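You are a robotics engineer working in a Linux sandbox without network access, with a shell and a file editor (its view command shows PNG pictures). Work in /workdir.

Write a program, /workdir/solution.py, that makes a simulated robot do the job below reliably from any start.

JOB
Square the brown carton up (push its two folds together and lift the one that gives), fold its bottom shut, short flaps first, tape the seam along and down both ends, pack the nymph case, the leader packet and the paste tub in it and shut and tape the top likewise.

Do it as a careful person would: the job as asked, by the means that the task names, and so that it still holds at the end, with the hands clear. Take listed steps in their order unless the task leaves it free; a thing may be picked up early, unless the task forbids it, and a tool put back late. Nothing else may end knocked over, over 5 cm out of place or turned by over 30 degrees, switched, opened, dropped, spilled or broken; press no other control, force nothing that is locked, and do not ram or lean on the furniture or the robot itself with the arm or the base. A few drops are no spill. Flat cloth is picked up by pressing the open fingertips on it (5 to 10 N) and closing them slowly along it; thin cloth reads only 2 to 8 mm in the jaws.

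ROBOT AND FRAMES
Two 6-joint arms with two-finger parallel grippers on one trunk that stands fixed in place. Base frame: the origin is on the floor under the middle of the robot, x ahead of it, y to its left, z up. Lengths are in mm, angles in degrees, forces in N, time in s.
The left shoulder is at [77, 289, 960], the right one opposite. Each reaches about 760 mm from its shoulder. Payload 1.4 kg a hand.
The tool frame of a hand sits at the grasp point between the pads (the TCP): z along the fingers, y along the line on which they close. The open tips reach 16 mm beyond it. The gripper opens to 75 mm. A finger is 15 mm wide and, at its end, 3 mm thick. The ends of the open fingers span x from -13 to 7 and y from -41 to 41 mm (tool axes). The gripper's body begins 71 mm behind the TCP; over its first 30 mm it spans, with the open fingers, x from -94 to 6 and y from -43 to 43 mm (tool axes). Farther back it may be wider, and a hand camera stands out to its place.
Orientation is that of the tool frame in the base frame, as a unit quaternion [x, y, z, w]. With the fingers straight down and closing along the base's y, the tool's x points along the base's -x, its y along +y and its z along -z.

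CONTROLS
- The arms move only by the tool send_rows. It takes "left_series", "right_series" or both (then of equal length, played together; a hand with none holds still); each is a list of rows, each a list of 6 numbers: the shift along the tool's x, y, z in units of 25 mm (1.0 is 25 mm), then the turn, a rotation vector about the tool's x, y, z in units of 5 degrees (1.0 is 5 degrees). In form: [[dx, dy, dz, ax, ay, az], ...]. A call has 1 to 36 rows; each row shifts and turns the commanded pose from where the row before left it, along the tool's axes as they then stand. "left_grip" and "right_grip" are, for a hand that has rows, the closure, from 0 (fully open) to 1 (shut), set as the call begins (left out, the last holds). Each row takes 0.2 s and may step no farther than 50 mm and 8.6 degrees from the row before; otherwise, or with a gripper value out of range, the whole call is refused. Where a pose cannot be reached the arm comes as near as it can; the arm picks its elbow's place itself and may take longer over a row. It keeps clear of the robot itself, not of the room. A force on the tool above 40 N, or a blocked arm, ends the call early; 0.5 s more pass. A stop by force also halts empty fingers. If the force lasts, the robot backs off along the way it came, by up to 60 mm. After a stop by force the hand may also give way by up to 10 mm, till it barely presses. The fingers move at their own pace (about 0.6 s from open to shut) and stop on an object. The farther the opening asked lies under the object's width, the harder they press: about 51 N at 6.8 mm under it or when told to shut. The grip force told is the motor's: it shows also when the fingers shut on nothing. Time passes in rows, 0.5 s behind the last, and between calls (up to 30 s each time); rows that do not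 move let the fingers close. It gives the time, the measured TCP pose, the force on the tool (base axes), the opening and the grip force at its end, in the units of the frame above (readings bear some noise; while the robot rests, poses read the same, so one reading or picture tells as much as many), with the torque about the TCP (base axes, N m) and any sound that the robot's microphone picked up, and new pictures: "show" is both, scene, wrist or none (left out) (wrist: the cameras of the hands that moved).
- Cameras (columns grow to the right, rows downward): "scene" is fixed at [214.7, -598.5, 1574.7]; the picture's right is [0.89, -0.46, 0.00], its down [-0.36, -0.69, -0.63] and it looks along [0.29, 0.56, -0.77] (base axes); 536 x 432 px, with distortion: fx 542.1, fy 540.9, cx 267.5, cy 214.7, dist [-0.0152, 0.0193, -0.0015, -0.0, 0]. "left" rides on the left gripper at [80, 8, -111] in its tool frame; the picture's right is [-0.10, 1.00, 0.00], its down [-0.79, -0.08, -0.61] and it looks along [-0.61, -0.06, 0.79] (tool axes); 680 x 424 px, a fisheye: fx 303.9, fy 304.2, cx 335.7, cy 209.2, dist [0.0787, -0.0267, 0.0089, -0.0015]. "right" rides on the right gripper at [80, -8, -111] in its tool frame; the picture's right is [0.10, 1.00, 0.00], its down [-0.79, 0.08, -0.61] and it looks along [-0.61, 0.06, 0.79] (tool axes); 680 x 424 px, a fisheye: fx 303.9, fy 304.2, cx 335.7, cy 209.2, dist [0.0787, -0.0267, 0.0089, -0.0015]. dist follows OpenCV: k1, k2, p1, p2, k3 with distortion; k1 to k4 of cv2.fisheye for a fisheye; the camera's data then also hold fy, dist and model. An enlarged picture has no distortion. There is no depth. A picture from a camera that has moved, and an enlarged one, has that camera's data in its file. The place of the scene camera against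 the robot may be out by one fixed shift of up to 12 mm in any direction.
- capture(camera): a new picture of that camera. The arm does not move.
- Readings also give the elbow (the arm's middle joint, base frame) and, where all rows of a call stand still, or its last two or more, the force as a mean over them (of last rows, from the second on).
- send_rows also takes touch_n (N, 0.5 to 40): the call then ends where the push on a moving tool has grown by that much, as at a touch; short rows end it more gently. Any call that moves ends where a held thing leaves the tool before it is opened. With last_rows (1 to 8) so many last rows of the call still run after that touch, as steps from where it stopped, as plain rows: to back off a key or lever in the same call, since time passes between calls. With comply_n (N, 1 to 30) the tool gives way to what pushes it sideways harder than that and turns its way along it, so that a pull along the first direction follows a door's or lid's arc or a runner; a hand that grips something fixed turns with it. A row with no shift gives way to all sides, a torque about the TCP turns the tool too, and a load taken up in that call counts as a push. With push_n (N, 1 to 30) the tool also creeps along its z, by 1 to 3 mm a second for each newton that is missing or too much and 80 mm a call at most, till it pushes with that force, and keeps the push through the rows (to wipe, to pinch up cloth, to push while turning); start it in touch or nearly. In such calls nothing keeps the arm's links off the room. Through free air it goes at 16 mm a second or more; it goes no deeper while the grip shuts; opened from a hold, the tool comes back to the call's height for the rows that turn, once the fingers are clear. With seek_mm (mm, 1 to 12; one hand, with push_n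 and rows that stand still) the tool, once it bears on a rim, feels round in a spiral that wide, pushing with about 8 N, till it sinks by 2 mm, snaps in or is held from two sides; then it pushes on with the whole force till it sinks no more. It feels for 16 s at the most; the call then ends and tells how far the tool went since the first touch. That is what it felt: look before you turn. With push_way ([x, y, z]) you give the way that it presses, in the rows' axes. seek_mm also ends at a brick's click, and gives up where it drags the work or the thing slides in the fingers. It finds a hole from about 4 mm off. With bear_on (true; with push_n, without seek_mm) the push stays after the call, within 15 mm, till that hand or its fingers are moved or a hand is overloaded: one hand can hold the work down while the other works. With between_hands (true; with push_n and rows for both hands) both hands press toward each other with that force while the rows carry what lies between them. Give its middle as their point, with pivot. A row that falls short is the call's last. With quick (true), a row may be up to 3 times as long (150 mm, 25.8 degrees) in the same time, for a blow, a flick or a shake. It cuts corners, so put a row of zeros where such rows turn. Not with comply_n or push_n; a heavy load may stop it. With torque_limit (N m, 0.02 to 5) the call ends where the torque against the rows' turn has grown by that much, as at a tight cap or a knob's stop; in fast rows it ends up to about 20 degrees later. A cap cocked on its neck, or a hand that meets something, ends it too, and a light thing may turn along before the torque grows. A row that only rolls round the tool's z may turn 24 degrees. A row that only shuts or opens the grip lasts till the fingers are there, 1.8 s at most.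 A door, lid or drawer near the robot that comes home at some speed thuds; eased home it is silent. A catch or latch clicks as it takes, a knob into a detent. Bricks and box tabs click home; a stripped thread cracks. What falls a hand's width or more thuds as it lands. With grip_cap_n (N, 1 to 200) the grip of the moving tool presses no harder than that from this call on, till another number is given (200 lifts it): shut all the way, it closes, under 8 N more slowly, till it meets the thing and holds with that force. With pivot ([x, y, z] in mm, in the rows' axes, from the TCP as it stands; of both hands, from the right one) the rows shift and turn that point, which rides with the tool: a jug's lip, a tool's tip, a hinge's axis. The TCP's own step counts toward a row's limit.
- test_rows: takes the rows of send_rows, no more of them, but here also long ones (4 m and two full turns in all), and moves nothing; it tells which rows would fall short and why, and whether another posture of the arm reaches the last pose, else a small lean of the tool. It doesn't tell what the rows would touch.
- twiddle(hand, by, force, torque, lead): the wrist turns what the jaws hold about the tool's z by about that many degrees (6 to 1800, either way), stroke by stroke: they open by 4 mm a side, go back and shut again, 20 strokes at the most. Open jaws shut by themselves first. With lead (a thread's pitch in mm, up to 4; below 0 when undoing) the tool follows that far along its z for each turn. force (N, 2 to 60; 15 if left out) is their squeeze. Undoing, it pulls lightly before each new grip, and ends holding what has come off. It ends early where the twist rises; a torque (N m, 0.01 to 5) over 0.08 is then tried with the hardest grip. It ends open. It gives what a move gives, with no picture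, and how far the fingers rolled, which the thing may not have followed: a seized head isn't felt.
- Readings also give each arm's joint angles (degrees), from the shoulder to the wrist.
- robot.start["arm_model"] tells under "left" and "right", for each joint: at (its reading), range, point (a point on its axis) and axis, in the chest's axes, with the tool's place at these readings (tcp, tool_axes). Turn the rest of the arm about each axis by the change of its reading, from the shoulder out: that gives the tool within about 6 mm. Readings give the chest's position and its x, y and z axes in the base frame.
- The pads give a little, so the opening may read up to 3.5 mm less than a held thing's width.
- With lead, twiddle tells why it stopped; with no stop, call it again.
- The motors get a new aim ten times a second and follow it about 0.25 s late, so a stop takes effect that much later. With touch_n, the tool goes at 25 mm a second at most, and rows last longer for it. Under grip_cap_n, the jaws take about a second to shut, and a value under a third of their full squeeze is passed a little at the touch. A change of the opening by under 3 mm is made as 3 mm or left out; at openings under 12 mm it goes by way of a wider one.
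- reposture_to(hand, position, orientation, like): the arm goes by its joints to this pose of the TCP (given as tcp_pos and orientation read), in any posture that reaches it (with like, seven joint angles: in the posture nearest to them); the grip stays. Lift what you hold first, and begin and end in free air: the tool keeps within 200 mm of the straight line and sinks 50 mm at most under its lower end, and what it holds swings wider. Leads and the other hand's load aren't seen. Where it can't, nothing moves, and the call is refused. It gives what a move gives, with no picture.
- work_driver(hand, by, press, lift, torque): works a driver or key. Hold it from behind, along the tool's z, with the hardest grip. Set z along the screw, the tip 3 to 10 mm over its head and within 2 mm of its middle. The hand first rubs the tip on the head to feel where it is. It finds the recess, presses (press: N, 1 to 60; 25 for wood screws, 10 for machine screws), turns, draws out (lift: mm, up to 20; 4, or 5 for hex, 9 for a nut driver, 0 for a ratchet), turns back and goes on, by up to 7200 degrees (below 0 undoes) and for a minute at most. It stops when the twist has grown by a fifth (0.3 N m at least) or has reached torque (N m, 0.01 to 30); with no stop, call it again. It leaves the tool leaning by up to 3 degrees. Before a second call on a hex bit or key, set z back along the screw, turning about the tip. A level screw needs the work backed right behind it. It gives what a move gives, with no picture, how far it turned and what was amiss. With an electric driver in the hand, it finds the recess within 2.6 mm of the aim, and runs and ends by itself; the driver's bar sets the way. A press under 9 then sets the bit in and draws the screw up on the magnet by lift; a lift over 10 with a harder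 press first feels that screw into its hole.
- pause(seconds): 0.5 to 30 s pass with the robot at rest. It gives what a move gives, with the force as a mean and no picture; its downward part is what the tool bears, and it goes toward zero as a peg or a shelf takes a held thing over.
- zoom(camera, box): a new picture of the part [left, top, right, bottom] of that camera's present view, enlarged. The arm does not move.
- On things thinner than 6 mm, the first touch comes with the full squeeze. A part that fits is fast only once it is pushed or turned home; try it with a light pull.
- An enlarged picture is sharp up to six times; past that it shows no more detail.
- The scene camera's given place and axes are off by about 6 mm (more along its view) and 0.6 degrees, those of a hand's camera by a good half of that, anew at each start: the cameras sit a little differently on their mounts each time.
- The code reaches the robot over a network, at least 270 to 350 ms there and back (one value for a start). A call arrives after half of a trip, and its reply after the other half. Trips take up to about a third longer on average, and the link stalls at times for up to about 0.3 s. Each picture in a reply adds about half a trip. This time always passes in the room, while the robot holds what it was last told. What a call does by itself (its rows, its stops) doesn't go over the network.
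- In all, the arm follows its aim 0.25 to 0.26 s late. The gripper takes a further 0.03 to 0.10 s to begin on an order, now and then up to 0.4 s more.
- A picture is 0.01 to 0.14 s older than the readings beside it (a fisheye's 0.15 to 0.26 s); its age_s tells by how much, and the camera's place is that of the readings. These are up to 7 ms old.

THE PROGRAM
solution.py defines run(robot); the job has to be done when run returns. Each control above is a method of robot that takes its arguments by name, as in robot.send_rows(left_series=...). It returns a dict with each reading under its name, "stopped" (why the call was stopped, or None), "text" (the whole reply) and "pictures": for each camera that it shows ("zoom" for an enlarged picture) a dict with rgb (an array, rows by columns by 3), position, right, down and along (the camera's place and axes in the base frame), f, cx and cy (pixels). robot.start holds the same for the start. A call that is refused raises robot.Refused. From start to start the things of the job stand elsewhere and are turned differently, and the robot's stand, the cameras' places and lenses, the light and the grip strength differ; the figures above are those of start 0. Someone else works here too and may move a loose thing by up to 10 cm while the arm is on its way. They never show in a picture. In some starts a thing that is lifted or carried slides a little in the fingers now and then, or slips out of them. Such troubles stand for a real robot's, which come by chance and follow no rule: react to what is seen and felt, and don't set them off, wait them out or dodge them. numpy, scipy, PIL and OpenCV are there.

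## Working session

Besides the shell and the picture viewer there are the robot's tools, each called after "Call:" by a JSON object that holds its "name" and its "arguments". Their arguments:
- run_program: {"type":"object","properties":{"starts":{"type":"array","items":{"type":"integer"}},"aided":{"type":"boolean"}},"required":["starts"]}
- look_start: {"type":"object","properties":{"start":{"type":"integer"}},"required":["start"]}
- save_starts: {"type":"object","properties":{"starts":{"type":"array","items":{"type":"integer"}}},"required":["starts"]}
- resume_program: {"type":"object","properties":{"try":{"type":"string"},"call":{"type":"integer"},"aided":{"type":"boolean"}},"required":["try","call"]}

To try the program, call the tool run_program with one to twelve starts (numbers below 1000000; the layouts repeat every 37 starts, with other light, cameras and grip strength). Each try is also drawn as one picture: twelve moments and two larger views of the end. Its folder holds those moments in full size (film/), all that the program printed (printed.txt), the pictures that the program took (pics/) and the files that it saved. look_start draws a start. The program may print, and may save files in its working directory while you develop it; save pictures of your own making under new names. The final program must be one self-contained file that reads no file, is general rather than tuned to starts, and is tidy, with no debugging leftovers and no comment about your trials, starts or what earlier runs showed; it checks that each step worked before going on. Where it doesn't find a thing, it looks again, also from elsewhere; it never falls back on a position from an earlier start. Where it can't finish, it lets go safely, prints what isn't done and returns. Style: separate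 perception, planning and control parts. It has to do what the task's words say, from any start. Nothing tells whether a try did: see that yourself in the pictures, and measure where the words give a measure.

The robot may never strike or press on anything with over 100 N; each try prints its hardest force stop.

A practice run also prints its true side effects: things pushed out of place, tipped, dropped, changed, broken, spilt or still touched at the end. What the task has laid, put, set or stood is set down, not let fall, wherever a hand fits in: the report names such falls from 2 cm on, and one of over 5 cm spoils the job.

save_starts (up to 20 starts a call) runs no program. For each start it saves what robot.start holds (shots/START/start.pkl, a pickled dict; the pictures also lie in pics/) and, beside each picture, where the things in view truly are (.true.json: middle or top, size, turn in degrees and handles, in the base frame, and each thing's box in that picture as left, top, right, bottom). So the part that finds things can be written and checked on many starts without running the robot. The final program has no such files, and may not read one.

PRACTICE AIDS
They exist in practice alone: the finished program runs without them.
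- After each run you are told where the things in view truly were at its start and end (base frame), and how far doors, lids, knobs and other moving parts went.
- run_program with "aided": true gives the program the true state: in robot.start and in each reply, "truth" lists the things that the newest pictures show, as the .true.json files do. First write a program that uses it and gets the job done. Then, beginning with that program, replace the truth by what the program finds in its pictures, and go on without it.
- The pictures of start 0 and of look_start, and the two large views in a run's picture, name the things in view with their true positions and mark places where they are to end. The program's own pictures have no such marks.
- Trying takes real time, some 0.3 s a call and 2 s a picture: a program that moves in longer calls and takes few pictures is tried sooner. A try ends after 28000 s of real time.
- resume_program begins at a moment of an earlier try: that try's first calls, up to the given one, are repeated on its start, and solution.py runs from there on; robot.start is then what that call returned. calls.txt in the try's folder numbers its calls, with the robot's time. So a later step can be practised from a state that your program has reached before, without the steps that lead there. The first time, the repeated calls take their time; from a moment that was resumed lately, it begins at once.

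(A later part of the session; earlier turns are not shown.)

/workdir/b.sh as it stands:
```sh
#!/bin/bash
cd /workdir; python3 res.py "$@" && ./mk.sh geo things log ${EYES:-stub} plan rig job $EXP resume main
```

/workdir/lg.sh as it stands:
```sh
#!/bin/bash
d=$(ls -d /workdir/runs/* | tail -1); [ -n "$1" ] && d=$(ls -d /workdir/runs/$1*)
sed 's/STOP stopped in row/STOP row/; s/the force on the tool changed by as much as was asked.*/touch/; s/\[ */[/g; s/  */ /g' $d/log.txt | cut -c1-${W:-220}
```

```bash
cd /workdir; cat dev/geo.py dev/log.py; cat res.py; ./b.sh 071 5@585 9
```

```text
import math

import cv2
import numpy as np
from scipy.optimize import least_squares
from scipy.spatial.transform import Rotation

# ---------------------------------------------------------------- geometry
# Poses are 4 x 4 matrices; lengths are in mm and angles in degrees.

X, Y, Z = np.eye(3)
HANDS = ('left', 'right')
SIDE = {'left': 1.0, 'right': -1.0}


def vec(*a):
    return np.array(a, float)


def unit(v):
    return np.asarray(v, float) / np.linalg.norm(v)


def sin(deg):
    return math.sin(math.radians(deg))


def cos(deg):
    return math.cos(math.radians(deg))


def wrap(deg, period=360.0):
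    return (deg + period / 2) % period - period / 2


def heading(v):
    return math.degrees(math.atan2(v[1], v[0]))


def from_rotvec(v):
    return Rotation.from_rotvec(np.radians(v)).as_matrix()


def rotvec(R):
    return np.degrees(Rotation.from_matrix(R[:3, :3]).as_rotvec())


def rot(axis, deg):
    return from_rotvec(unit(axis) * deg)


def frame(z, x):
    """The orientation with this z axis whose x axis lies nearest to the given one."""
    z = unit(z)
    x = unit(x - z * (x @ z))
    return np.column_stack([x, np.cross(z, x), z])


def pose(p=(0, 0, 0), R=np.eye(3)):
    T = np.eye(4)
    T[:3, :3], T[:3, 3] = R, p
    return T


def pos(T):
    return T[:3, 3].copy()


def inv(T):
    return pose(-T[:3, :3].T @ T[:3, 3], T[:3, :3].T)


def apply(T, points):
    return np.asarray(points, float) @ T[:3, :3].T + T[:3, 3]


def shifted(T, v):
    return pose(pos(T) + v, T[:3, :3])


def placed(x, y, z, yaw):
    return pose((x, y, z), rot(Z, yaw))


def blend(A, B, t):
    turn = rotvec(A[:3, :3].T @ B[:3, :3])
    return pose(pos(A) + t * (pos(B) - pos(A)), A[:3, :3] @ from_rotvec(t * turn))


def gap(A, B):
    """Distance and angle between two poses."""
    return np.linalg.norm(pos(A) - pos(B)), np.linalg.norm(rotvec(A[:3, :3].T @ B[:3, :3]))


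DOWN = frame(-Z, -X)
TIP = 16.0


def tip_at(p, R):
    """The tool pose that puts the fingertips at p."""
    return pose(p - TIP * R[:, 2], R)


def tip_of(T):
    return apply(T, (0, 0, TIP))


# ---------------------------------------------------------------- arm model

LIMITS = np.array([[-148, 173], [-88, 118], [2, 175], [-88, 88], [2, 178], [-118, 118]], float)
STIFFNESS = vec(300, 250, 250, 13, 13, 7)        # N m per radian
UPPER_ARM, FOREARM = 264.0, math.hypot(245, 60)
WRIST = vec(-44.0, 0, -166.3)                    # in the tool frame


def shoulder(hand):
    return vec(60, 300 * SIDE[hand], 960)


def joints(hand, T):
    """Joint angles for a tool pose, and the margin to the limits (below 0: out of reach)."""
    s = SIDE[hand]
    w = apply(T, WRIST) - shoulder(hand)
    azimuth = heading(w)
    R = rot(Z, -azimuth) @ T[:3, :3]
    yaw = math.degrees(math.asin(np.clip(R[1, 2], -1, 1)))
    pitch = wrap(math.degrees(math.atan2(-R[2, 2], R[0, 2])) - 90) + 90
    r = math.hypot(w[0], w[1]) - 20 - 74 * cos(pitch)
    h = w[2] + 74 * sin(pitch)
    d, a, b = math.hypot(r, h), UPPER_ARM, FOREARM
    elbow = math.acos(np.clip((a * a + b * b - d * d) / (2 * a * b), -1, 1))
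    lift = math.atan2(h, r) + math.acos(np.clip((a * a + d * d - b * b) / (2 * a * d), -1, 1))
    q2 = 90 - math.degrees(lift)
    q3 = 180 - math.degrees(elbow - math.atan2(60, 245))
    roll = heading((rot(Y, pitch) @ rot(Z, yaw) @ frame(X, -Z)).T @ R[:, 0])
    q = vec(-s * azimuth, q2, q3, pitch - q2 - q3 + 90, 90 + s * yaw, -s * roll)
    return q, min(np.min(q - LIMITS[:, 0]), np.min(LIMITS[:, 1] - q), a + b - d)


def forward(hand, q):
    """Tool pose for these joint angles, and the joints' centres from shoulder to wrist."""
    s = SIDE[hand]
    R = rot(Z, -s * q[0])
    points = [shoulder(hand) + R @ vec(20, 0, 0)]
    for angle, link in ((q[1], (0, 0, 264)), (q[2] - 90, (245, 0, 60)), (q[3], (74, 0, 0))):
        R = R @ rot(Y, angle)
        points.append(points[-1] + R @ vec(*link))
    R = R @ rot(Z, s * (q[4] - 90)) @ rot(X, -s * q[5]) @ frame(X, -Z)
    return pose(points[-1] - R @ WRIST, R), points


def loaded(hand, T, pushes):
    """The command with which the soft arm stands at T while it exerts these (force, point) pairs."""
    q, _ = joints(hand, T)
    here = forward(hand, q)[0]
    torque = np.zeros(6)
    for i in range(6):
        moved = forward(hand, q + 0.01 * np.eye(6)[i])[0]
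        for force, at in pushes:
            point = apply(inv(T), at)
            torque[i] += (apply(moved, point) - apply(here, point)) @ force / 1000 / math.radians(0.01)
    return forward(hand, q + np.degrees(torque / STIFFNESS))[0] @ inv(here) @ T


def pressing(hand, T, force, at=None):
    return loaded(hand, T, [(force, tip_of(T) if at is None else at)])
import builtins, pickle
np.set_printoptions(precision=1, suppress=True, linewidth=200)
_LOG = open('log.txt', 'w'); _REC = open('rec.pkl', 'wb'); SEEN=[]; _N=[0]
def log(*a): builtins.print(*a, file=_LOG, flush=True)
def I(v): return ','.join(str(int(round(x))) for x in v)
def dump(*a): pickle.dump(a,_REC); _REC.flush()
def trace(g, hands):
    import sys
    r = g.last; s = ''; f=sys._getframe(1)
    while f.f_locals.get('self') is g: f=f.f_back
    dump('move',dict(g.sent),{k:v for k,v in r.items() if k not in('pictures','text','truth')},f.f_code.co_name,f.f_lineno,dict(g.trim))
    for h in hands:
        P, A = g.pose(h), g.aim(h)
        s += f" {h[0]} {I(pos(P))} d{I(pos(P)-pos(A))} r{I(rotvec(P@inv(A)))} F{I(r[h+'_force'])} w{g.width(h):.0f} m{joints(h,g.sent[h])[1]:.0f}"
    st = str(r['stopped'] or '')
    st = ('touch' if 'changed by as much' in st else '!STOP '+st[:110]) if st else ''
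    extra = ['!'+l[:12]+l[-90:] for l in r['text'].split('\n') if any(k in l for k in ('fell short', 'falls short', 'out of reach'))]
    log(f"#{r['clock']:.0f} {f.f_code.co_name}{s} {st} {' '.join(extra)[:150]} {r.get('heard','')}")
def seen(g,hand,reply):
    T={t['name']:t for t in reply.get('truth',[])}; SEEN.append(T); _N[0]=g
    dump('view',hand,g.pose(hand),g.width(hand),T,g.last['clock'],{h:g.pose(h) for h in HANDS})
def merged(views):
    T={}
    for v in views: T.update(SEEN[v.id])
    return T
def record(fn,views,args,res):
    dump('call',fn,[v.id for v in views],args,tuple(res) if isinstance(res,tuple) else res)
    log('  >',fn,args[0] if fn=='find_item' else '',show(res)); return res
def show(r):
    if r is None: return 'None'
    if isinstance(r,tuple): return show(r[0])+f' sh{r[1]:.0f} S{I(r[2])} L{I(r[3])}'
    if r.shape==(4,4):
        k=0 if abs(r[2,0])<0.7 else 1
        return I(pos(r))+f' yaw{heading(r[:3,k]):.0f}'
    return I(r)
def true_flat(views):
    T=merged(views)
    if 'brown carton' in T:
        t=T['brown carton']; return placed(*t['centre'][:2],TABLE,t['yaw']+90)@pose((0,-70,0))
    for n,y in (('brown carton back wall',-70),('brown carton left wall',100)):
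        if n in T:
            t=T[n]; return placed(*t['centre'][:2],TABLE,heading(t['axis'])+180)@pose((0,-y,0))
def true_gun(views,guess):
    t=merged(views).get('red tape gun')
    return None if t is None else placed(*t['centre'],t['yaw'])@pose(-GUN_MIDDLE)
def true_item(views,name,guess):
    t=merged(views).get(name)
    if t is None: return None
    yaw=t['yaw']
    if guess is not None: yaw=heading(guess[:3,0])+(0 if name==TUB else wrap(yaw-heading(guess[:3,0]),180))
    return placed(*t['centre'],yaw)
def true_carton(views,guess):
    T={k.replace('brown carton','c'):v for k,v in merged(views).items()}
    ws=[k for k in ('c left wall','c right wall','c back wall') if k in T]
    if not ws: return None
    w=T[ws[0]]['now']; w=180-w if 'back' in ws[0] else w
    if w<45: return None
    loc={'c':(70*cos(w),72*sin(w),0),'c back wall':(-70*cos(w),-72*sin(w),0),'c left wall':(102,0,0),'c right wall':(-102,0,0)}
    ks=[k for k in loc if k in T]
    if len(ks)<2: return None
    A=np.array([loc[k] for k in ks],float); B=np.array([T[k]['centre'] for k in ks])
    R=Rotation.align_vectors(np.vstack([B-B.mean(0),150*vec(*T[ws[0]]['axis'])]),np.vstack([A-A.mean(0),150*Z]))[0].as_matrix()
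    K=pose(B.mean(0)-R@A.mean(0),R); e='bottom'; sh=90-w; names=('left','right')
    if K[:3,2]@guess.pose[:3,2]<0: K=K@pose(R=rot(Y,180)); e='top'; sh=-sh; names=names[::-1]
    f=lambda n,d: T.get(f'c {n} {e} flap',{'now':d})['now']
    tilt=np.linalg.norm(rotvec(rot(Z,-heading((K[:3,:3]@guess.pose[:3,:3].T)[:,0]))@K[:3,:3]@guess.pose[:3,:3].T))
    if tilt>3: log('  ! tilt',round(tilt))
    if tilt>25: return None
    return Carton(K,sh,tuple(f(n,d) for n,d in zip(names,guess.shorts)),tuple(f(n,d) for n,d in zip(('front','back'),guess.longs)),guess.legs)
def true_roller(view,carton,guess):
    g=_N[0]; t=SEEN[view.id].get('red tape gun')
    if t is None:
        r=g.robot.capture(camera='left'); dump('skip'); t={t['name']:t for t in r.get('truth',[])}.get('red tape gun')
    if t is None: return None
    U=g.pose('left')@inv(TAPING_GRASP)
    a=unit(apply(U,(-235.5,33.5,0))-apply(U,GUN_MIDDLE)); b=unit(vec(*t['handles'][0])-vec(*t['centre']))
    R=from_rotvec(np.degrees(np.cross(a,b)))@U[:3,:3]
    log('   guess',I(guess))
    return apply(inv(carton.pose),vec(*t['centre'])-R@GUN_MIDDLE)
def snap(g,tag,cam='scene'):
    r=g.robot.capture(camera=cam); dump('skip'); T={t['name'].replace('brown carton','c'):t for t in r.get('truth',[])}
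    f=lambda n: '%.0f'%T[n]['now'] if n in T else '-'
    log('  snap',tag,'w',f('c left wall'),f('c right wall'),*[e[0]+' '+'/'.join(f(f'c {n} {e} flap') for n in ('left','right','front','back')) for e in ('bottom','top')],*[I(T[k]['centre']) for k in ('c left wall','c right wall') if k in T])
"""res.py RUN STEP[@CLOCK] [LAST] -> dev/resume.py ; res.py - 0 LAST for a fresh run"""
import sys,glob,pickle
def recs(d):
    f=open(d+'/rec.pkl','rb')
    while True:
        try: yield pickle.load(f)
        except EOFError: return
if __name__=='__main__':
    last=int(sys.argv[3]) if len(sys.argv)>3 else 99; st=''
    if sys.argv[1]!='-':
        d=glob.glob(f'/workdir/runs/{sys.argv[1]}*')[0]; k,_,t=sys.argv[2].partition('@')
        if t:
            for r in recs(d):
                if r[0]=='state':
                    if r[1]['clock']>float(t)+.3: break
                    S=r[1]
                if r[0]=='move':
                    if r[2]['clock']>float(t)+.3: break
                    S['sent']=r[1]
                    if len(r)>5: S['trim']=r[5]
                if r[0]=='call' and r[4] is not None:
                    if r[1]=='fit_carton': S['bench'].update(carton=r[4],flat=None)
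                    if r[1]=='find_gun': S['bench']['gun']=r[4]
            S['k']=int(k); S['clock']=float(t)
        else: S=[r[1] for r in recs(d) if r[0]=='state' and r[1]['k']==int(k)][0]
        st=pickle.dumps(S).hex()
        L=[l.split() for l in open(d+'/calls.txt') if l.split() and l.split()[0].isdigit()]
        print(d.split('/')[-1],min(L,key=lambda l:abs(float(l[1])-S['clock'])))
    open('/workdir/dev/resume.py','w').write(f'STATE={st!r}\nLAST={last}\n')
071_start10 ['280', '584.4', 's', 'capture']
```

Call:
{"name": "resume_program", "arguments": {"try": "071_start10", "call": 280, "aided": true}}

```text
start 10: the program ran to its end; ended at 1059 s after 222 calls; force stops 1, the hardest at 43 N; side effects: none; picture: runs/074_start10/film.png
truly, at the start (base frame, mm): nymph case middle [603.0, -208.0, 743.0], turned 153.0 degrees; brown carton inside top [395.0, 180.0, 803.0], turned -90.0 degrees; leader packet middle [381.0, -120.0, 744.0], turned 108.0 degrees; paste tub middle [294.0, -128.0, 746.0], turned -130.0 degrees; brown carton left bottom flap middle [358.0, 210.0, 738.0], turned to 0.0 degrees (shut 90.0, open 0.0); brown carton front bottom flap middle [354.0, 180.0, 732.0], turned to 0.0 degrees (shut 90.0, open 0.0); brown carton left wall middle [435.0, 210.0, 738.0], turned to 2.0 degrees (shut 90.0, open 0.0); brown carton back bottom flap middle [354.0, 40.0, 741.0], turned to 0.0 degrees (shut 90.0, open 0.0); brown carton back wall middle [435.0, 40.0, 741.0], turned to 178.0 degrees (shut 90.0, open 0.0); brown carton left top flap middle [512.0, 210.0, 738.0], turned to 0.0 degrees (shut 90.0, open 0.0); brown carton front top flap middle [516.0, 180.0, 732.0], turned to 0.0 degrees (shut 90.0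, open 0.0); red tape gun middle [454.0, 415.0, 759.0], turned 0.0 degrees; brown carton back top flap middle [516.0, 40.0, 741.0], turned to 0.0 degrees (shut 90.0, open 0.0); scrap tray middle [460.0, -355.0, 741.0], turned -87.0 degrees; carton leaflet middle [699.0, 110.0, 863.0], turned -90.0 degrees
truly, at the end (base frame, mm): brown carton middle [307.0, 80.0, 777.0], turned 41.0 degrees; brown carton left top flap middle [304.0, -17.0, 818.0], turned to 91.5 degrees (shut 90.0, open 0.0); brown carton back top flap middle [379.0, 0.0, 823.0], turned to 89.3 degrees (shut 90.0, open 0.0); brown carton left wall middle [278.0, -40.0, 777.0], turned to 88.8 degrees (shut 90.0, open 0.0); brown carton front top flap middle [330.0, 52.0, 823.0], turned to 90.4 degrees (shut 90.0, open 0.0); red tape gun middle [458.0, 421.0, 759.0], turned 1.0 degrees; brown carton back wall middle [403.0, -28.0, 777.0], turned to 91.2 degrees (shut 90.0, open 0.0); brown carton right top flap middle [405.0, 69.0, 818.0], turned to 91.1 degrees (shut 90.0, open 0.0); brown carton right wall middle [432.0, 92.0, 777.0], turned to 88.8 degrees (shut 90.0, open 0.0); scrap tray middle [460.0, -355.0, 741.0], turned -87.0 degrees
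truly, parts that move: brown carton left bottom flap turns from 90 (shut) to 0 (open) degrees: 0 at the start, 0 to 90 on the way, 89.7 at the end; brown carton front bottom flap turns from 90 (shut) to 0 (open) degrees: 0 at the start, 0 to 90.3 on the way, 90 at the end; brown carton left wall turns from 90 (shut) to 0 (open) degrees: 2 at the start, 2 to 88.9 on the way, 88.8 at the end; brown carton back bottom flap turns from 90 (shut) to 0 (open) degrees: 0 at the start, 0 to 90.1 on the way, 90 at the end; brown carton back wall turns from 90 (shut) to 0 (open) degrees: 178 at the start, 91.1 to 178 on the way, 91.2 at the end; brown carton left top flap turns from 90 (shut) to 0 (open) degrees: 0 at the start, 0 to 152.2 on the way, 91.5 at the end; brown carton front top flap turns from 90 (shut) to 0 (open) degrees: 0 at the start, -11.3 to 90.5 on the way, 90.4 at the end; brown carton back top flap turns from 90 (shut) to 0 (open) degrees: 0 at the start, -10.5 to 90.7 on the way, 89.3 at the end
```

```bash
cd /workdir; W=150 ./lg.sh | head -330
```

```text
== 5 turn the carton over
#590 turn_over l 238,74,923 d0,4,-5 r2,0,-1 F1,-1,1 w0 m28 r 367,-90,929 d2,2,3 r0,0,-1 F0,0,2 w0 m36 
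#592 turn_over l 239,75,872 d1,6,-5 r2,1,0 F0,0,1 w0 m19 r 367,-90,880 d1,1,4 r0,0,-1 F1,0,2 w0 m36 
#593 turn_over l 241,70,877 d2,0,-1 r0,-1,0 F1,0,0 w0 m19 r 368,-90,877 d3,1,1 r0,-1,0 F-1,0,2 w0 m36 
#595 turn_over l 252,56,878 d1,0,0 r0,-1,0 F-1,2,1 w0 m22 r 355,-77,874 d1,0,-2 r1,-1,1 F2,0,-1 w0 m38 
#603 turn_over l 390,131,991 d6,16,-13 r6,-2,2 F-3,10,0 w0 m37 r 402,-26,986 d10,-17,-18 r-6,-3,-2 F-2,-12,-2 w0 m50 
#608 turn_over l 519,136,932 d3,17,-6 r5,-1,1 F2,13,6 w0 m11 r 525,-16,931 d6,-15,-8 r-4,-1,-1 F-4,-13,3 w0 m16 
#611 turn_over l 515,156,924 d2,-4,2 r-1,-1,0 F4,0,0 w0 m8 r 531,-39,924 d4,5,2 r2,-1,0 F-5,-1,0 w0 m7 
#613 turn_over l 510,180,982 d1,-2,0 r0,0,1 F2,-1,0 w0 m9 r 534,-64,978 d6,3,-4 r0,-1,0 F0,0,-1 w0 m9 
#617 watch l 421,190,1062 d3,-5,3 r-2,-1,1 F4,0,2 w75 m9 r 421,-78,1057 d4,5,-2 r1,-1,0 F3,2,2 w75 m13 
 > fit_carton 499,59,833 yaw96 sh-1 S0,1 L1,1
#622 turn_over l 352,128,989 d-2,-3,-3 r1,1,-1 F1,0,1 w68 m27 r 286,-378,1037 d6,2,2 r1,-1,1 F1,-1,1 w75 m9 
#624 turn_over l 352,127,872 d-2,-3,0 r0,0,0 F0,1,1 w68 m9 
#625 turn_over l 356,132,874 d1,1,1 r0,-1,1 F0,0,2 w68 m9 
#627 turn_over l 400,121,855 d3,2,0 r-1,0,1 F-1,0,2 w68 m18 
#628 turn_over l 400,118,856 d2,-1,1 r0,0,0 F2,0,-1 w68 m17 
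#629 turn_over l 400,118,858 d3,-2,2 r0,-1,0 F1,-1,-1 w2 m17 
pinch 2.5
#635 turn_over l 352,117,898 d4,1,2 r1,-2,-1 F-2,0,-1 w2 m16 
#636 turn_over l 348,116,896 d-1,0,0 r0,0,0 F1,1,0 w2 m16 
#638 turn_over l 343,115,879 d-5,-1,7 r-1,1,0 F0,0,9 w2 m21 
#639 turn_over l 344,114,875 d-4,-2,3 r-1,1,0 F-2,2,2 w38 m21 
#640 turn_over l 362,120,911 d1,-5,-3 r-2,0,1 F1,0,-1 w38 m10 
#645 watch l 287,182,1006 d-5,-3,3 r-2,2,1 F0,0,2 w75 m24 r 293,-94,1002 d1,0,-2 r0,0,0 F-1,-1,0 w75 m33 
 > fit_carton 366,31,779 yaw37 sh-1 S0,1 L-1,1
== 6 pack the items
#651 splay l 289,55,943 d-5,-1,1 r-1,1,-1 F0,0,1 w0 m43 r 364,-39,941 d1,0,-3 r0,-1,1 F-2,-2,-1 w0 m38 
#652 splay l 289,54,929 d-6,-1,2 r-1,1,0 F0,0,0 w0 m43 r 365,-40,928 d2,0,-1 r0,-1,1 F0,0,1 w0 m41 
#654 splay l 296,54,928 d1,-1,1 r-1,0,0 F-1,0,0 w0 m43 r 364,-39,926 d1,1,-3 r0,0,0 F3,2,0 w0 m41 
#655 splay l 296,54,888 d1,-1,0 r0,0,0 F0,0,2 w0 m42 r 362,-42,890 d-1,-1,0 r0,0,0 F-1,1,2 w0 m49 
#657 splay l 289,70,893 d13,-11,6 r-3,-2,2 F3,-4,0 w0 m35 r 379,-58,894 d-4,9,3 r3,1,-1 F-5,2,0 w0 m46 
#659 splay l 296,56,893 d4,-4,1 r-1,-1,1 F-1,1,-2 w0 m41 r 366,-44,891 d-2,2,-3 r1,0,1 F3,1,-1 w0 m48 
#660 splay l 298,54,953 d7,-7,1 r-2,-1,0 F1,0,0 w0 m44 r 370,-38,951 d4,6,-3 r2,-1,1 F1,0,0 w0 m35 
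#664 watch l 289,166,1004 d6,-5,-1 r-1,-1,2 F0,-1,-1 w75 m27 r 285,-102,1004 d2,6,0 r2,0,-1 F2,1,1 w75 m32 
 > fit_carton 366,32,779 yaw36 sh-1 S0,1 L-2,-2
#668 stow l 288,378,1037 d8,-2,2 r0,-2,0 F-1,0,-2 w75 m8 
#672 watch r 280,-514,943 d1,2,5 r0,1,-1 F-2,2,0 w75 m4 
 > find_item nymph case 362,-377,743 yaw89
#679 pick r 362,-349,820 d0,1,4 r1,0,1 F0,-1,1 w75 m44 
#680 pick r 363,-348,805 d0,2,4 r1,0,0 F0,0,1 w75 m44 
#681 pick r 363,-349,801 d0,1,0 r0,0,0 F-1,0,1 w75 m44 
 > find_item nymph case 362,-377,743 yaw89
#682 pick r 362,-349,779 d-1,1,1 r0,0,0 F0,1,1 w75 m44 
#684 pick r 363,-349,756 d0,1,0 r0,0,0 F0,-1,1 w75 m44 
#686 pick r 363,-349,755 d1,1,-1 r0,0,0 F-2,1,2 w56 m44 
#688 pick r 368,-350,798 d5,0,-3 r0,-1,0 F1,0,-1 w56 m44 
#692 stow r 348,-154,938 d2,3,-6 r0,0,0 F0,0,-2 w56 m8 
#696 stow r 352,54,939 d1,1,-5 r0,-1,-1 F-3,-3,-2 w56 m12 
#697 stow r 355,57,940 d3,5,-5 r1,-1,-1 F-1,-3,-2 w56 m6 
#698 stow r 350,51,942 d-2,-2,-2 r0,0,0 F-3,-2,-1 w56 m3 
#700 stow r 344,53,895 d-4,-5,0 r-1,1,0 F0,-1,0 w56 m15 
#701 stow r 342,56,840 d-2,-6,1 r-1,1,1 F-1,0,0 w56 m18 
#702 stow r 344,60,837 d0,-2,-2 r0,0,0 F-2,-2,-1 w56 m17 
#704 stow r 344,63,838 d0,1,-2 r0,0,0 F2,2,-1 w56 m17 
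#707 stow r 344,66,779 d0,4,-2 r1,0,-1 F-2,-2,0 w56 m17 touch 
#709 stow r 346,66,780 d1,4,0 r1,0,0 F-1,0,1 w66 m17 
#712 stow r 354,59,941 d2,6,-4 r1,-1,-1 F-2,-1,-1 w66 m5 
#716 watch l 286,171,1005 d3,-1,0 r0,0,1 F2,0,2 w75 m27 r 280,-104,1003 d-3,3,-2 r0,1,-2 F1,2,1 w75 m32 
 > fit_carton 366,32,779 yaw36 sh-1 S0,1 L-1,0
#720 stow l 288,378,1037 d8,-2,2 r-1,-2,-1 F-2,0,-2 w75 m8 
#724 watch r 395,-354,942 d1,3,2 r0,0,-2 F-2,0,-1 w75 m27 
 > find_item leader packet 477,-218,744 yaw85
#727 pick r 475,-219,820 d-1,5,2 r1,0,0 F-3,-1,0 w75 m33 
#728 pick r 475,-220,806 d-1,4,3 r1,0,0 F0,0,2 w75 m36 
#729 pick r 476,-223,802 d0,1,-1 r0,0,0 F-2,-1,1 w75 m37 
 > find_item leader packet 477,-218,744 yaw85
#731 pick r 475,-224,780 d-1,0,0 r0,0,0 F0,0,0 w75 m40 
#732 pick r 477,-224,758 d1,0,0 r0,0,0 F0,0,2 w75 m44 
#734 pick r 479,-224,757 d3,-1,-1 r0,0,0 F-1,0,1 w52 m44 
#736 pick r 480,-224,796 d3,0,-7 r0,-1,0 F1,0,-1 w52 m37 
#740 stow r 350,-156,941 d4,2,-5 r0,-1,0 F2,1,0 w52 m19 
#742 stow r 377,21,941 d1,2,-5 r1,-1,-2 F-2,-3,-1 w52 m9 
#743 stow r 376,20,946 d1,2,1 r0,0,0 F-2,-4,-1 w51 m7 
#745 stow r 380,10,897 d-2,-2,2 r-1,0,1 F0,-1,0 w51 m13 
#746 stow r 383,2,843 d-2,-4,2 r-1,0,0 F-1,0,1 w51 m25 
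#748 stow r 387,5,840 d1,-1,0 r0,0,0 F0,0,0 w51 m26 
#751 stow r 388,7,796 d2,0,0 r0,0,0 F-3,-3,0 w51 m34 touch 
#752 stow r 387,6,795 d2,0,-1 r0,0,0 F-2,0,0 w62 m34 
#755 stow r 379,24,939 d3,5,-7 r0,0,1 F0,1,-2 w62 m8 
#759 watch l 285,173,1005 d2,1,0 r0,-1,0 F2,-1,1 w75 m27 r 286,-107,1003 d3,0,-1 r-1,0,2 F1,2,1 w75 m31 
 > fit_carton 368,31,779 yaw36 sh-1 S0,1 L-1,0
#763 stow l 289,379,1037 d9,-1,2 r-1,-3,-1 F-2,-1,-1 w75 m8 
#766 watch r 283,-381,944 d4,-2,3 r-1,0,-1 F0,1,0 w75 m20 
 > find_item paste tub 362,-240,746 yaw-153
#769 pick r 360,-238,825 d-2,2,3 r1,1,3 F-2,0,1 w75 m44 
#770 pick r 361,-239,810 d-1,1,3 r0,0,1 F0,1,2 w75 m47 
#771 pick r 363,-240,806 d1,0,-1 r0,0,1 F-2,-1,0 w75 m47 
 > find_item paste tub 362,-240,746 yaw-153
#773 pick r 362,-240,784 d0,0,0 r0,0,0 F0,1,1 w75 m52 
#775 pick r 364,-241,762 d2,-1,0 r0,0,0 F-1,0,1 w75 m56 
#777 pick r 365,-241,760 d3,-1,-2 r0,0,0 F-1,0,1 w45 m56 
#779 pick r 368,-240,802 d6,0,-5 r0,-1,0 F1,0,-2 w45 m47 
#781 stow r 354,-157,940 d7,3,-6 r0,-1,1 F0,0,-2 w45 m18 
#785 stow r 358,47,942 d4,-1,-4 r0,-1,1 F-3,-2,-1 w45 m7 
#786 stow r 357,48,944 d2,0,-1 r0,0,-1 F-3,-2,-1 w45 m6 
#788 stow r 346,54,894 d-2,-3,-2 r-1,1,-1 F0,0,1 w45 m17 
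#790 stow r 342,61,842 d-1,-3,1 r-1,1,-1 F0,0,0 w45 m17 
#791 stow r 343,64,838 d0,-1,-3 r0,0,-1 F1,1,0 w45 m17 
#792 stow r 346,69,842 d3,5,1 r1,-1,0 F-2,-3,-1 w45 m18 
#795 stow r 343,67,797 d0,2,1 r1,0,0 F-2,-2,-1 w45 m18 touch 
#796 stow r 344,67,798 d1,3,2 r1,0,0 F0,2,1 w55 m18 
#799 stow r 358,56,945 d3,7,-1 r1,0,0 F0,0,-1 w55 m6 
#803 watch l 287,172,1006 d2,1,2 r0,-1,0 F-1,0,0 w75 m27 r 284,-106,1006 d-1,3,1 r0,1,-1 F2,2,2 w75 m31 
 > fit_carton 366,32,779 yaw36 sh-1 S0,1 L-1,0
== 7 shut and tape the top
#808 fold_shorts l 464,114,939 d2,-2,5 r0,-2,-1 F-3,1,-1 w0 m33 r 254,-43,933 d-3,0,0 r-1,1,2 F1,1,0 w0 m44 
#810 fold_shorts l 465,113,879 d2,-1,7 r0,-2,-1 F0,0,2 w0 m46 r 256,-45,872 d-2,0,2 r0,1,0 F-1,0,1 w0 m34 
#811 fold_shorts l 465,114,872 d2,-1,0 r0,-1,0 F0,1,1 w0 m46 r 259,-42,871 d1,2,1 r0,0,0 F0,0,1 w0 m33 
#819 fold_shorts l 423,78,808 d-2,-6,2 r-2,1,0 F-2,0,4 w0 m65 r 306,-10,808 d14,15,8 r4,-3,-1 F3,1,3 w0 m55 
#821 fold_shorts l 434,83,798 d-5,-8,0 r-2,2,0 F-4,-1,2 w0 m66 r 305,-12,801 d23,21,10 r5,-5,-1 F5,4,5 w0 m51 
#844 fold_shorts l 425,81,862 d5,-2,-5 r0,-1,1 F1,0,-2 w0 m53 r 307,-5,867 d4,6,0 r1,-1,0 F1,2,1 w0 m59 
#846 fold_shorts l 424,80,932 d6,-4,-5 r-1,-1,1 F1,0,-1 w0 m39 r 308,-1,937 d6,9,0 r2,-1,0 F0,0,-2 w0 m50 
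#848 watch l 287,170,1000 d4,-2,-5 r-2,-1,1 F2,0,0 w75 m27 r 288,-100,1007 d5,7,2 r1,-1,-1 F2,1,1 w75 m32 
 > fit_carton 367,32,779 yaw36 sh-1 S91,92 L-1,0
#853 fold_longs l 288,380,1029 d8,0,-6 r-1,-1,-1 F-2,0,-1 w75 m8 r 421,-61,933 d-3,4,-1 r1,1,-1 F-2,-2,-1 w0 m53 
#854 fold_longs r 424,-62,924 d0,3,3 r1,0,-1 F0,0,1 w0 m53 
#855 fold_longs r 424,-63,921 d0,2,0 r0,0,0 F0,1,1 w0 m52 
#860 fold_longs r 389,-20,847 d8,-2,18 r-1,-4,0 F-4,-3,16 w0 m41 
#868 fold_longs r 393,-15,907 d2,4,-7 r0,0,1 F1,0,-2 w0 m38 
#872 watch l 284,175,997 d-1,3,-7 r0,0,1 F0,-1,1 w75 m27 r 291,-106,1002 d7,1,-2 r0,-2,1 F2,1,1 w75 m32 
 > fit_carton 365,34,778 yaw35 sh-1 S91,92 L-2,52
#877 fold_longs l 288,381,1030 d8,1,-5 r-1,-2,-1 F-1,0,-3 w75 m8 r 312,139,949 d-2,-2,-5 r-1,-1,2 F-2,-2,0 w0 m29 
#878 fold_longs r 312,138,914 d-3,-2,-2 r-1,0,1 F0,0,0 w0 m29 
#879 fold_longs r 315,142,915 d0,2,-1 r0,0,0 F0,0,1 w0 m28 
#886 fold_longs r 365,72,851 d6,4,0 r1,0,-1 F2,-1,5 w0 m28 !STOP row 25 (right hand): the force on the tool passed its limit at 43 N (the readings are
#894 fold_longs r 361,80,904 d2,4,-9 r-1,1,0 F0,0,-2 w0 m27 
#898 watch l 283,177,998 d1,3,-6 r0,-1,0 F0,-1,0 w75 m27 r 287,-97,1007 d5,9,3 r0,2,-2 F0,0,-1 w75 m32 
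 > fit_carton 367,36,778 yaw35 sh-1 S91,91 L45,52
#903 fold_longs l 254,249,1030 d6,4,-6 r0,-1,0 F0,0,-1 w75 m13 r 381,92,916 d1,-2,-9 r-2,0,1 F-2,-2,1 w0 m28 
#904 fold_longs r 380,92,899 d0,-2,-7 r-2,1,0 F-1,0,1 w0 m28 
#905 fold_longs r 382,93,898 d2,0,-7 r-1,0,0 F4,3,0 w0 m28 
#909 fold_longs r 382,72,839 d-3,17,27 r8,2,0 F-3,1,14 w0 m32 
 > fit_carton 368,31,778 yaw37 sh-1 S91,91 L90,85
#914 watch l 379,561,955 d18,-1,0 r-1,-2,0 F-3,-2,-1 w75 m4 
 > find_gun 469,276,759 yaw-61
#920 take l 419,457,846 d15,-5,0 r-2,-1,-3 F2,1,0 w75 m32 
#922 take l 419,457,821 d15,-5,5 r-2,-1,-1 F0,0,1 w75 m32 
#922 take l 408,462,813 d4,0,-3 r0,0,0 F2,2,-1 w75 m32 
 > find_gun 469,276,759 yaw-61
#924 take l 409,463,797 d5,0,1 r0,0,0 F0,0,1 w75 m32 
#925 take l 406,463,793 d1,0,-3 r0,0,0 F1,1,0 w75 m32 
#927 take l 406,465,754 d2,2,-2 r0,0,1 F0,0,1 w75 m32 
#928 take l 404,464,753 d0,1,-3 r0,0,1 F-2,-2,2 w22 m32 
#931 tape l 402,469,900 d-8,12,-13 r4,2,1 F1,1,-5 w22 m25 
#938 tape l 291,183,1087 d-19,8,-21 r1,3,2 F0,1,-3 w22 m29 
#941 tape l 182,44,1076 d-29,9,-40 r7,1,-2 F0,0,-4 w22 m26 
#943 to l 230,-48,1040 d-26,16,-42 r8,1,1 F-1,2,-6 w22 m30 
#945 to l 269,-50,1040 d-26,13,-41 r7,1,1 F-1,2,-4 w22 m32 
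 > fit_carton 368,31,777 yaw37 sh-1 S91,91 L90,86
 guess -129,-1,65
 > find_roller -140,-4,65
#947 to l 275,-42,1018 d-26,12,-38 r7,2,1 F1,0,-2 w22 m27 
#949 to l 281,-37,972 d-24,14,-39 r7,2,1 F0,0,-3 w22 m21 
#951 to l 292,-34,979 d-37,0,-33 r2,7,-3 F-3,-4,-8 w22 m21 rip
#952 to l 286,-33,1011 d-38,-1,-29 r1,6,-3 F-2,-2,-6 w22 m23 rip
#954 to l 286,-24,1031 d-34,0,-22 r1,4,-3 F-3,-3,-7 w22 m23 
near riprip
#956 to l 277,-19,1028 d-26,6,-21 r3,1,-1 F1,-3,-4 w22 m22 
#957 to l 264,-28,1034 d-27,9,-31 r4,2,0 F1,0,-6 w22 m26 
#958 to l 263,-34,1034 d-31,7,-32 r4,3,-1 F-2,2,-5 w22 m27 
#960 to l 271,-37,1030 d-22,-2,12 r-4,-2,-1 F-2,0,5 w22 m26 rip
 > fit_carton 368,31,777 yaw37 sh-1 S91,92 L90,88
 guess -101,-1,56
 > find_roller -104,-4,59
#962 to l 279,-28,1027 d-23,-5,14 r-5,-2,-1 F0,0,4 w22 m25 rip
 > fit_carton 368,31,777 yaw37 sh-1 S91,92 L90,89
 guess -74,-1,60
 > find_roller -57,-2,60
#964 to l 292,-13,1024 d-16,2,10 r-2,-5,1 F0,-1,4 w22 m25 rip
 > fit_carton 368,31,777 yaw37 sh-1 S91,92 L90,89
 guess -28,5,60
 > find_roller -39,3,60
#966 to l 316,3,1026 d-20,-1,9 r-1,-4,-1 F-4,0,4 w22 m25 rip
top ripripriprip
#968 leave_seam r 394,71,851 d2,0,-5 r0,0,-1 F-2,-1,-1 w0 m34 
#970 leave_seam r 463,-14,862 d5,1,0 r0,-1,-1 F-3,0,0 w0 m40 
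#973 to l 382,49,1031 d-18,4,1 r1,-3,1 F-3,2,2 w22 m30 rip, rip
#976 to l 455,98,1026 d-17,0,6 r-1,-1,0 F-2,0,4 w22 m39 rip, rip
#979 to l 507,144,1003 d-16,-3,9 r-2,2,1 F-2,-1,8 w22 m36 rip
#982 steady r 371,-14,865 d-3,0,2 r0,1,0 F2,1,0 w0 m41 
#984 steady r 370,-25,840 d-3,6,15 r4,2,-1 F0,-1,10 w0 m42 
 > fit_carton 368,31,777 yaw37 sh-1 S91,92 L90,89
 guess 67,-12,58
 > find_roller 66,4,60
#987 to l 551,166,973 d-20,-7,6 r-4,7,0 F-3,-1,7 w22 m31 
top2 rip, riprip, riprip
 > fit_carton 368,31,777 yaw37 sh-1 S91,92 L90,89
 guess 79,0,59
 > find_roller 76,5,59
#989 to l 577,180,971 d-15,-4,0 r1,-1,0 F-4,0,-3 w22 m28 rip
#990 to l 588,186,959 d-12,-2,-2 r3,-3,1 F-3,-1,-4 w22 m26 
#992 to l 586,183,955 d1,6,7 r3,-6,4 F6,5,2 w22 m24 
#993 to l 588,181,947 d13,12,23 r-1,-1,8 F9,9,14 w22 m25 
#995 to l 583,185,933 d23,18,33 r-4,1,12 F12,11,19 w23 m26 
far rip
#997 to l 548,170,970 d27,17,46 r-5,-4,12 F10,8,26 w23 m29 
#999 to l 499,150,945 d10,13,9 r3,-9,6 F6,6,2 w22 m29 snap
snap 55
#1002 to l 532,160,951 d-14,0,-5 r2,-1,1 F-3,0,-4 w22 m33 
#1004 to l 496,124,1064 d-21,-2,-10 r1,1,0 F0,0,-6 w22 m41 
#1006 tape r 378,-26,915 d5,5,1 r1,0,0 F1,1,0 w0 m29 
#1013 put_down l 405,460,940 d-5,6,-7 r3,0,-1 F-4,-2,-4 w22 m18 
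#1016 put_down l 407,460,777 d-4,5,-5 r2,2,0 F0,0,-3 w22 m33 
#1017 release l 403,464,751 d-2,5,-3 r2,1,0 F-2,1,4 w22 m33 
#1019 release l 403,464,751 d-2,5,-3 r2,2,0 F0,0,0 w60 m33 
#1021 release l 408,465,859 d3,6,-7 r2,-1,0 F0,-1,-1 w60 m33 
#1026 watch l 272,176,994 d-13,6,-9 r1,0,2 F1,0,2 w75 m27 r 288,-100,1011 d2,8,9 r1,1,-1 F2,2,1 w75 m33 
 > fit_carton 355,26,777 yaw41 sh-1 S91,92 L90,89
#1030 watch l 400,180,889 d-15,5,-8 r2,1,1 F-3,0,-1 w75 m43 
== 8 put the tape gun back
#1036 watch l 363,564,949 d2,5,-5 r1,-1,1 F-3,-3,-1 w75 m7 
 > find_gun 473,284,759 yaw-60
#1039 take l 400,473,842 d-2,-1,-4 r0,0,-1 F2,0,0 w75 m34 
#1040 take l 402,475,814 d-1,0,-2 r0,0,0 F1,0,2 w75 m34 
 > find_gun 473,284,759 yaw-60
#1042 take l 405,475,795 d3,1,-1 r0,0,0 F0,0,0 w75 m34 
#1043 take l 403,475,792 d1,1,-4 r0,0,0 F1,2,-1 w75 m34 
#1044 take l 404,475,754 d1,0,-2 r0,0,0 F-1,1,1 w75 m34 
#1046 take l 404,475,754 d2,1,-2 r0,0,0 F-1,0,3 w22 m34 
#1050 lay l 393,400,763 d-12,0,-8 r0,2,-1 F2,1,-6 w22 m59 
#1051 release l 396,402,754 d0,4,0 r1,0,0 F-2,-2,9 w22 m58 
#1052 release l 395,400,752 d0,2,-2 r1,0,0 F1,0,1 w60 m58 
#1054 release l 396,402,859 d0,4,-7 r1,-2,1 F-1,0,-1 w60 m44 
#1058 watch l 368,559,950 d-2,5,-5 r1,0,2 F-2,-3,0 w75 m7 
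 > find_gun 600,373,759 yaw1
== done
```

View /workdir/runs/074_start10/film.png

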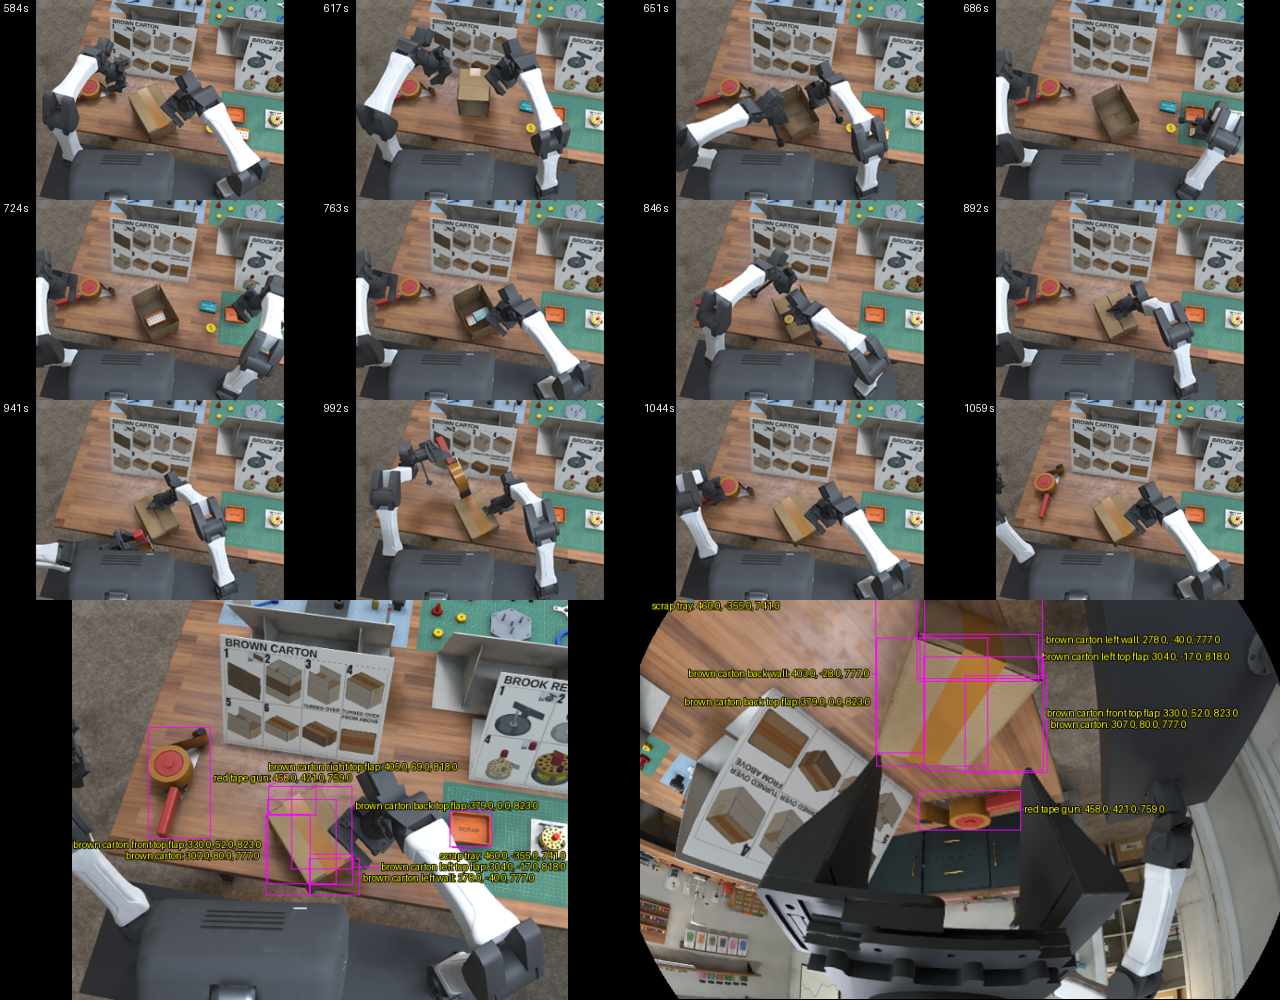

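```bash
cd /workdir; ls runs/074_start10/pics | tail -40 | tr '\n' ' '; cat montage.py
```

```text
468_left.json 468_left.png 469_right.json 469_right.png 478_left.json 478_left.png 479_right.json 479_right.png 484_left.json 484_left.png 485_right.json 485_right.png 487_left.json 487_left.png 491_left.json 491_left.png 502_right.json 502_right.png 512_right.json 512_right.png 514_right.json 514_right.png 516_right.json 516_right.png 525_right.json 525_right.png 527_right.json 527_right.png 545_left.json 545_left.png 546_right.json 546_right.png 548_left.json 548_left.png 551_left.json 551_left.png 554_left.json 554_left.png 565_left.json 565_left.png import sys, cv2, numpy as np
def montage(files, out, cols=4, scale=1.0, labels=None):
    ims=[]
    for i,f in enumerate(files):
        im=cv2.imread(f) if isinstance(f,str) else f
        im=cv2.resize(im,None,fx=scale,fy=scale,interpolation=cv2.INTER_AREA if scale<1 else cv2.INTER_CUBIC)
        if labels: cv2.putText(im,str(labels[i]),(3,16),cv2.FONT_HERSHEY_SIMPLEX,0.55,(0,255,255),2)
        ims.append(im)
    h=max(i.shape[0] for i in ims); w=max(i.shape[1] for i in ims)
    rows=(len(ims)+cols-1)//cols
    M=np.zeros((rows*h,cols*w,3),np.uint8)
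    for i,im in enumerate(ims):
        M[(i//cols)*h:(i//cols)*h+im.shape[0],(i%cols)*w:(i%cols)*w+im.shape[1]]=im
    cv2.imwrite(out,M)
if __name__=='__main__':
    out=sys.argv[1]; cols=int(sys.argv[2]); sc=float(sys.argv[3]); fs=sys.argv[4:]
    montage(fs,out,cols,sc,[f.split('/')[-1][:-4] for f in fs])
```

```bash
cd /workdir
python3 montage.py view/m.png 2 1 runs/074_start10/pics/{478_left,479_right,527_right,548_left,545_left,546_right}.png
```

```text
(no output)
```

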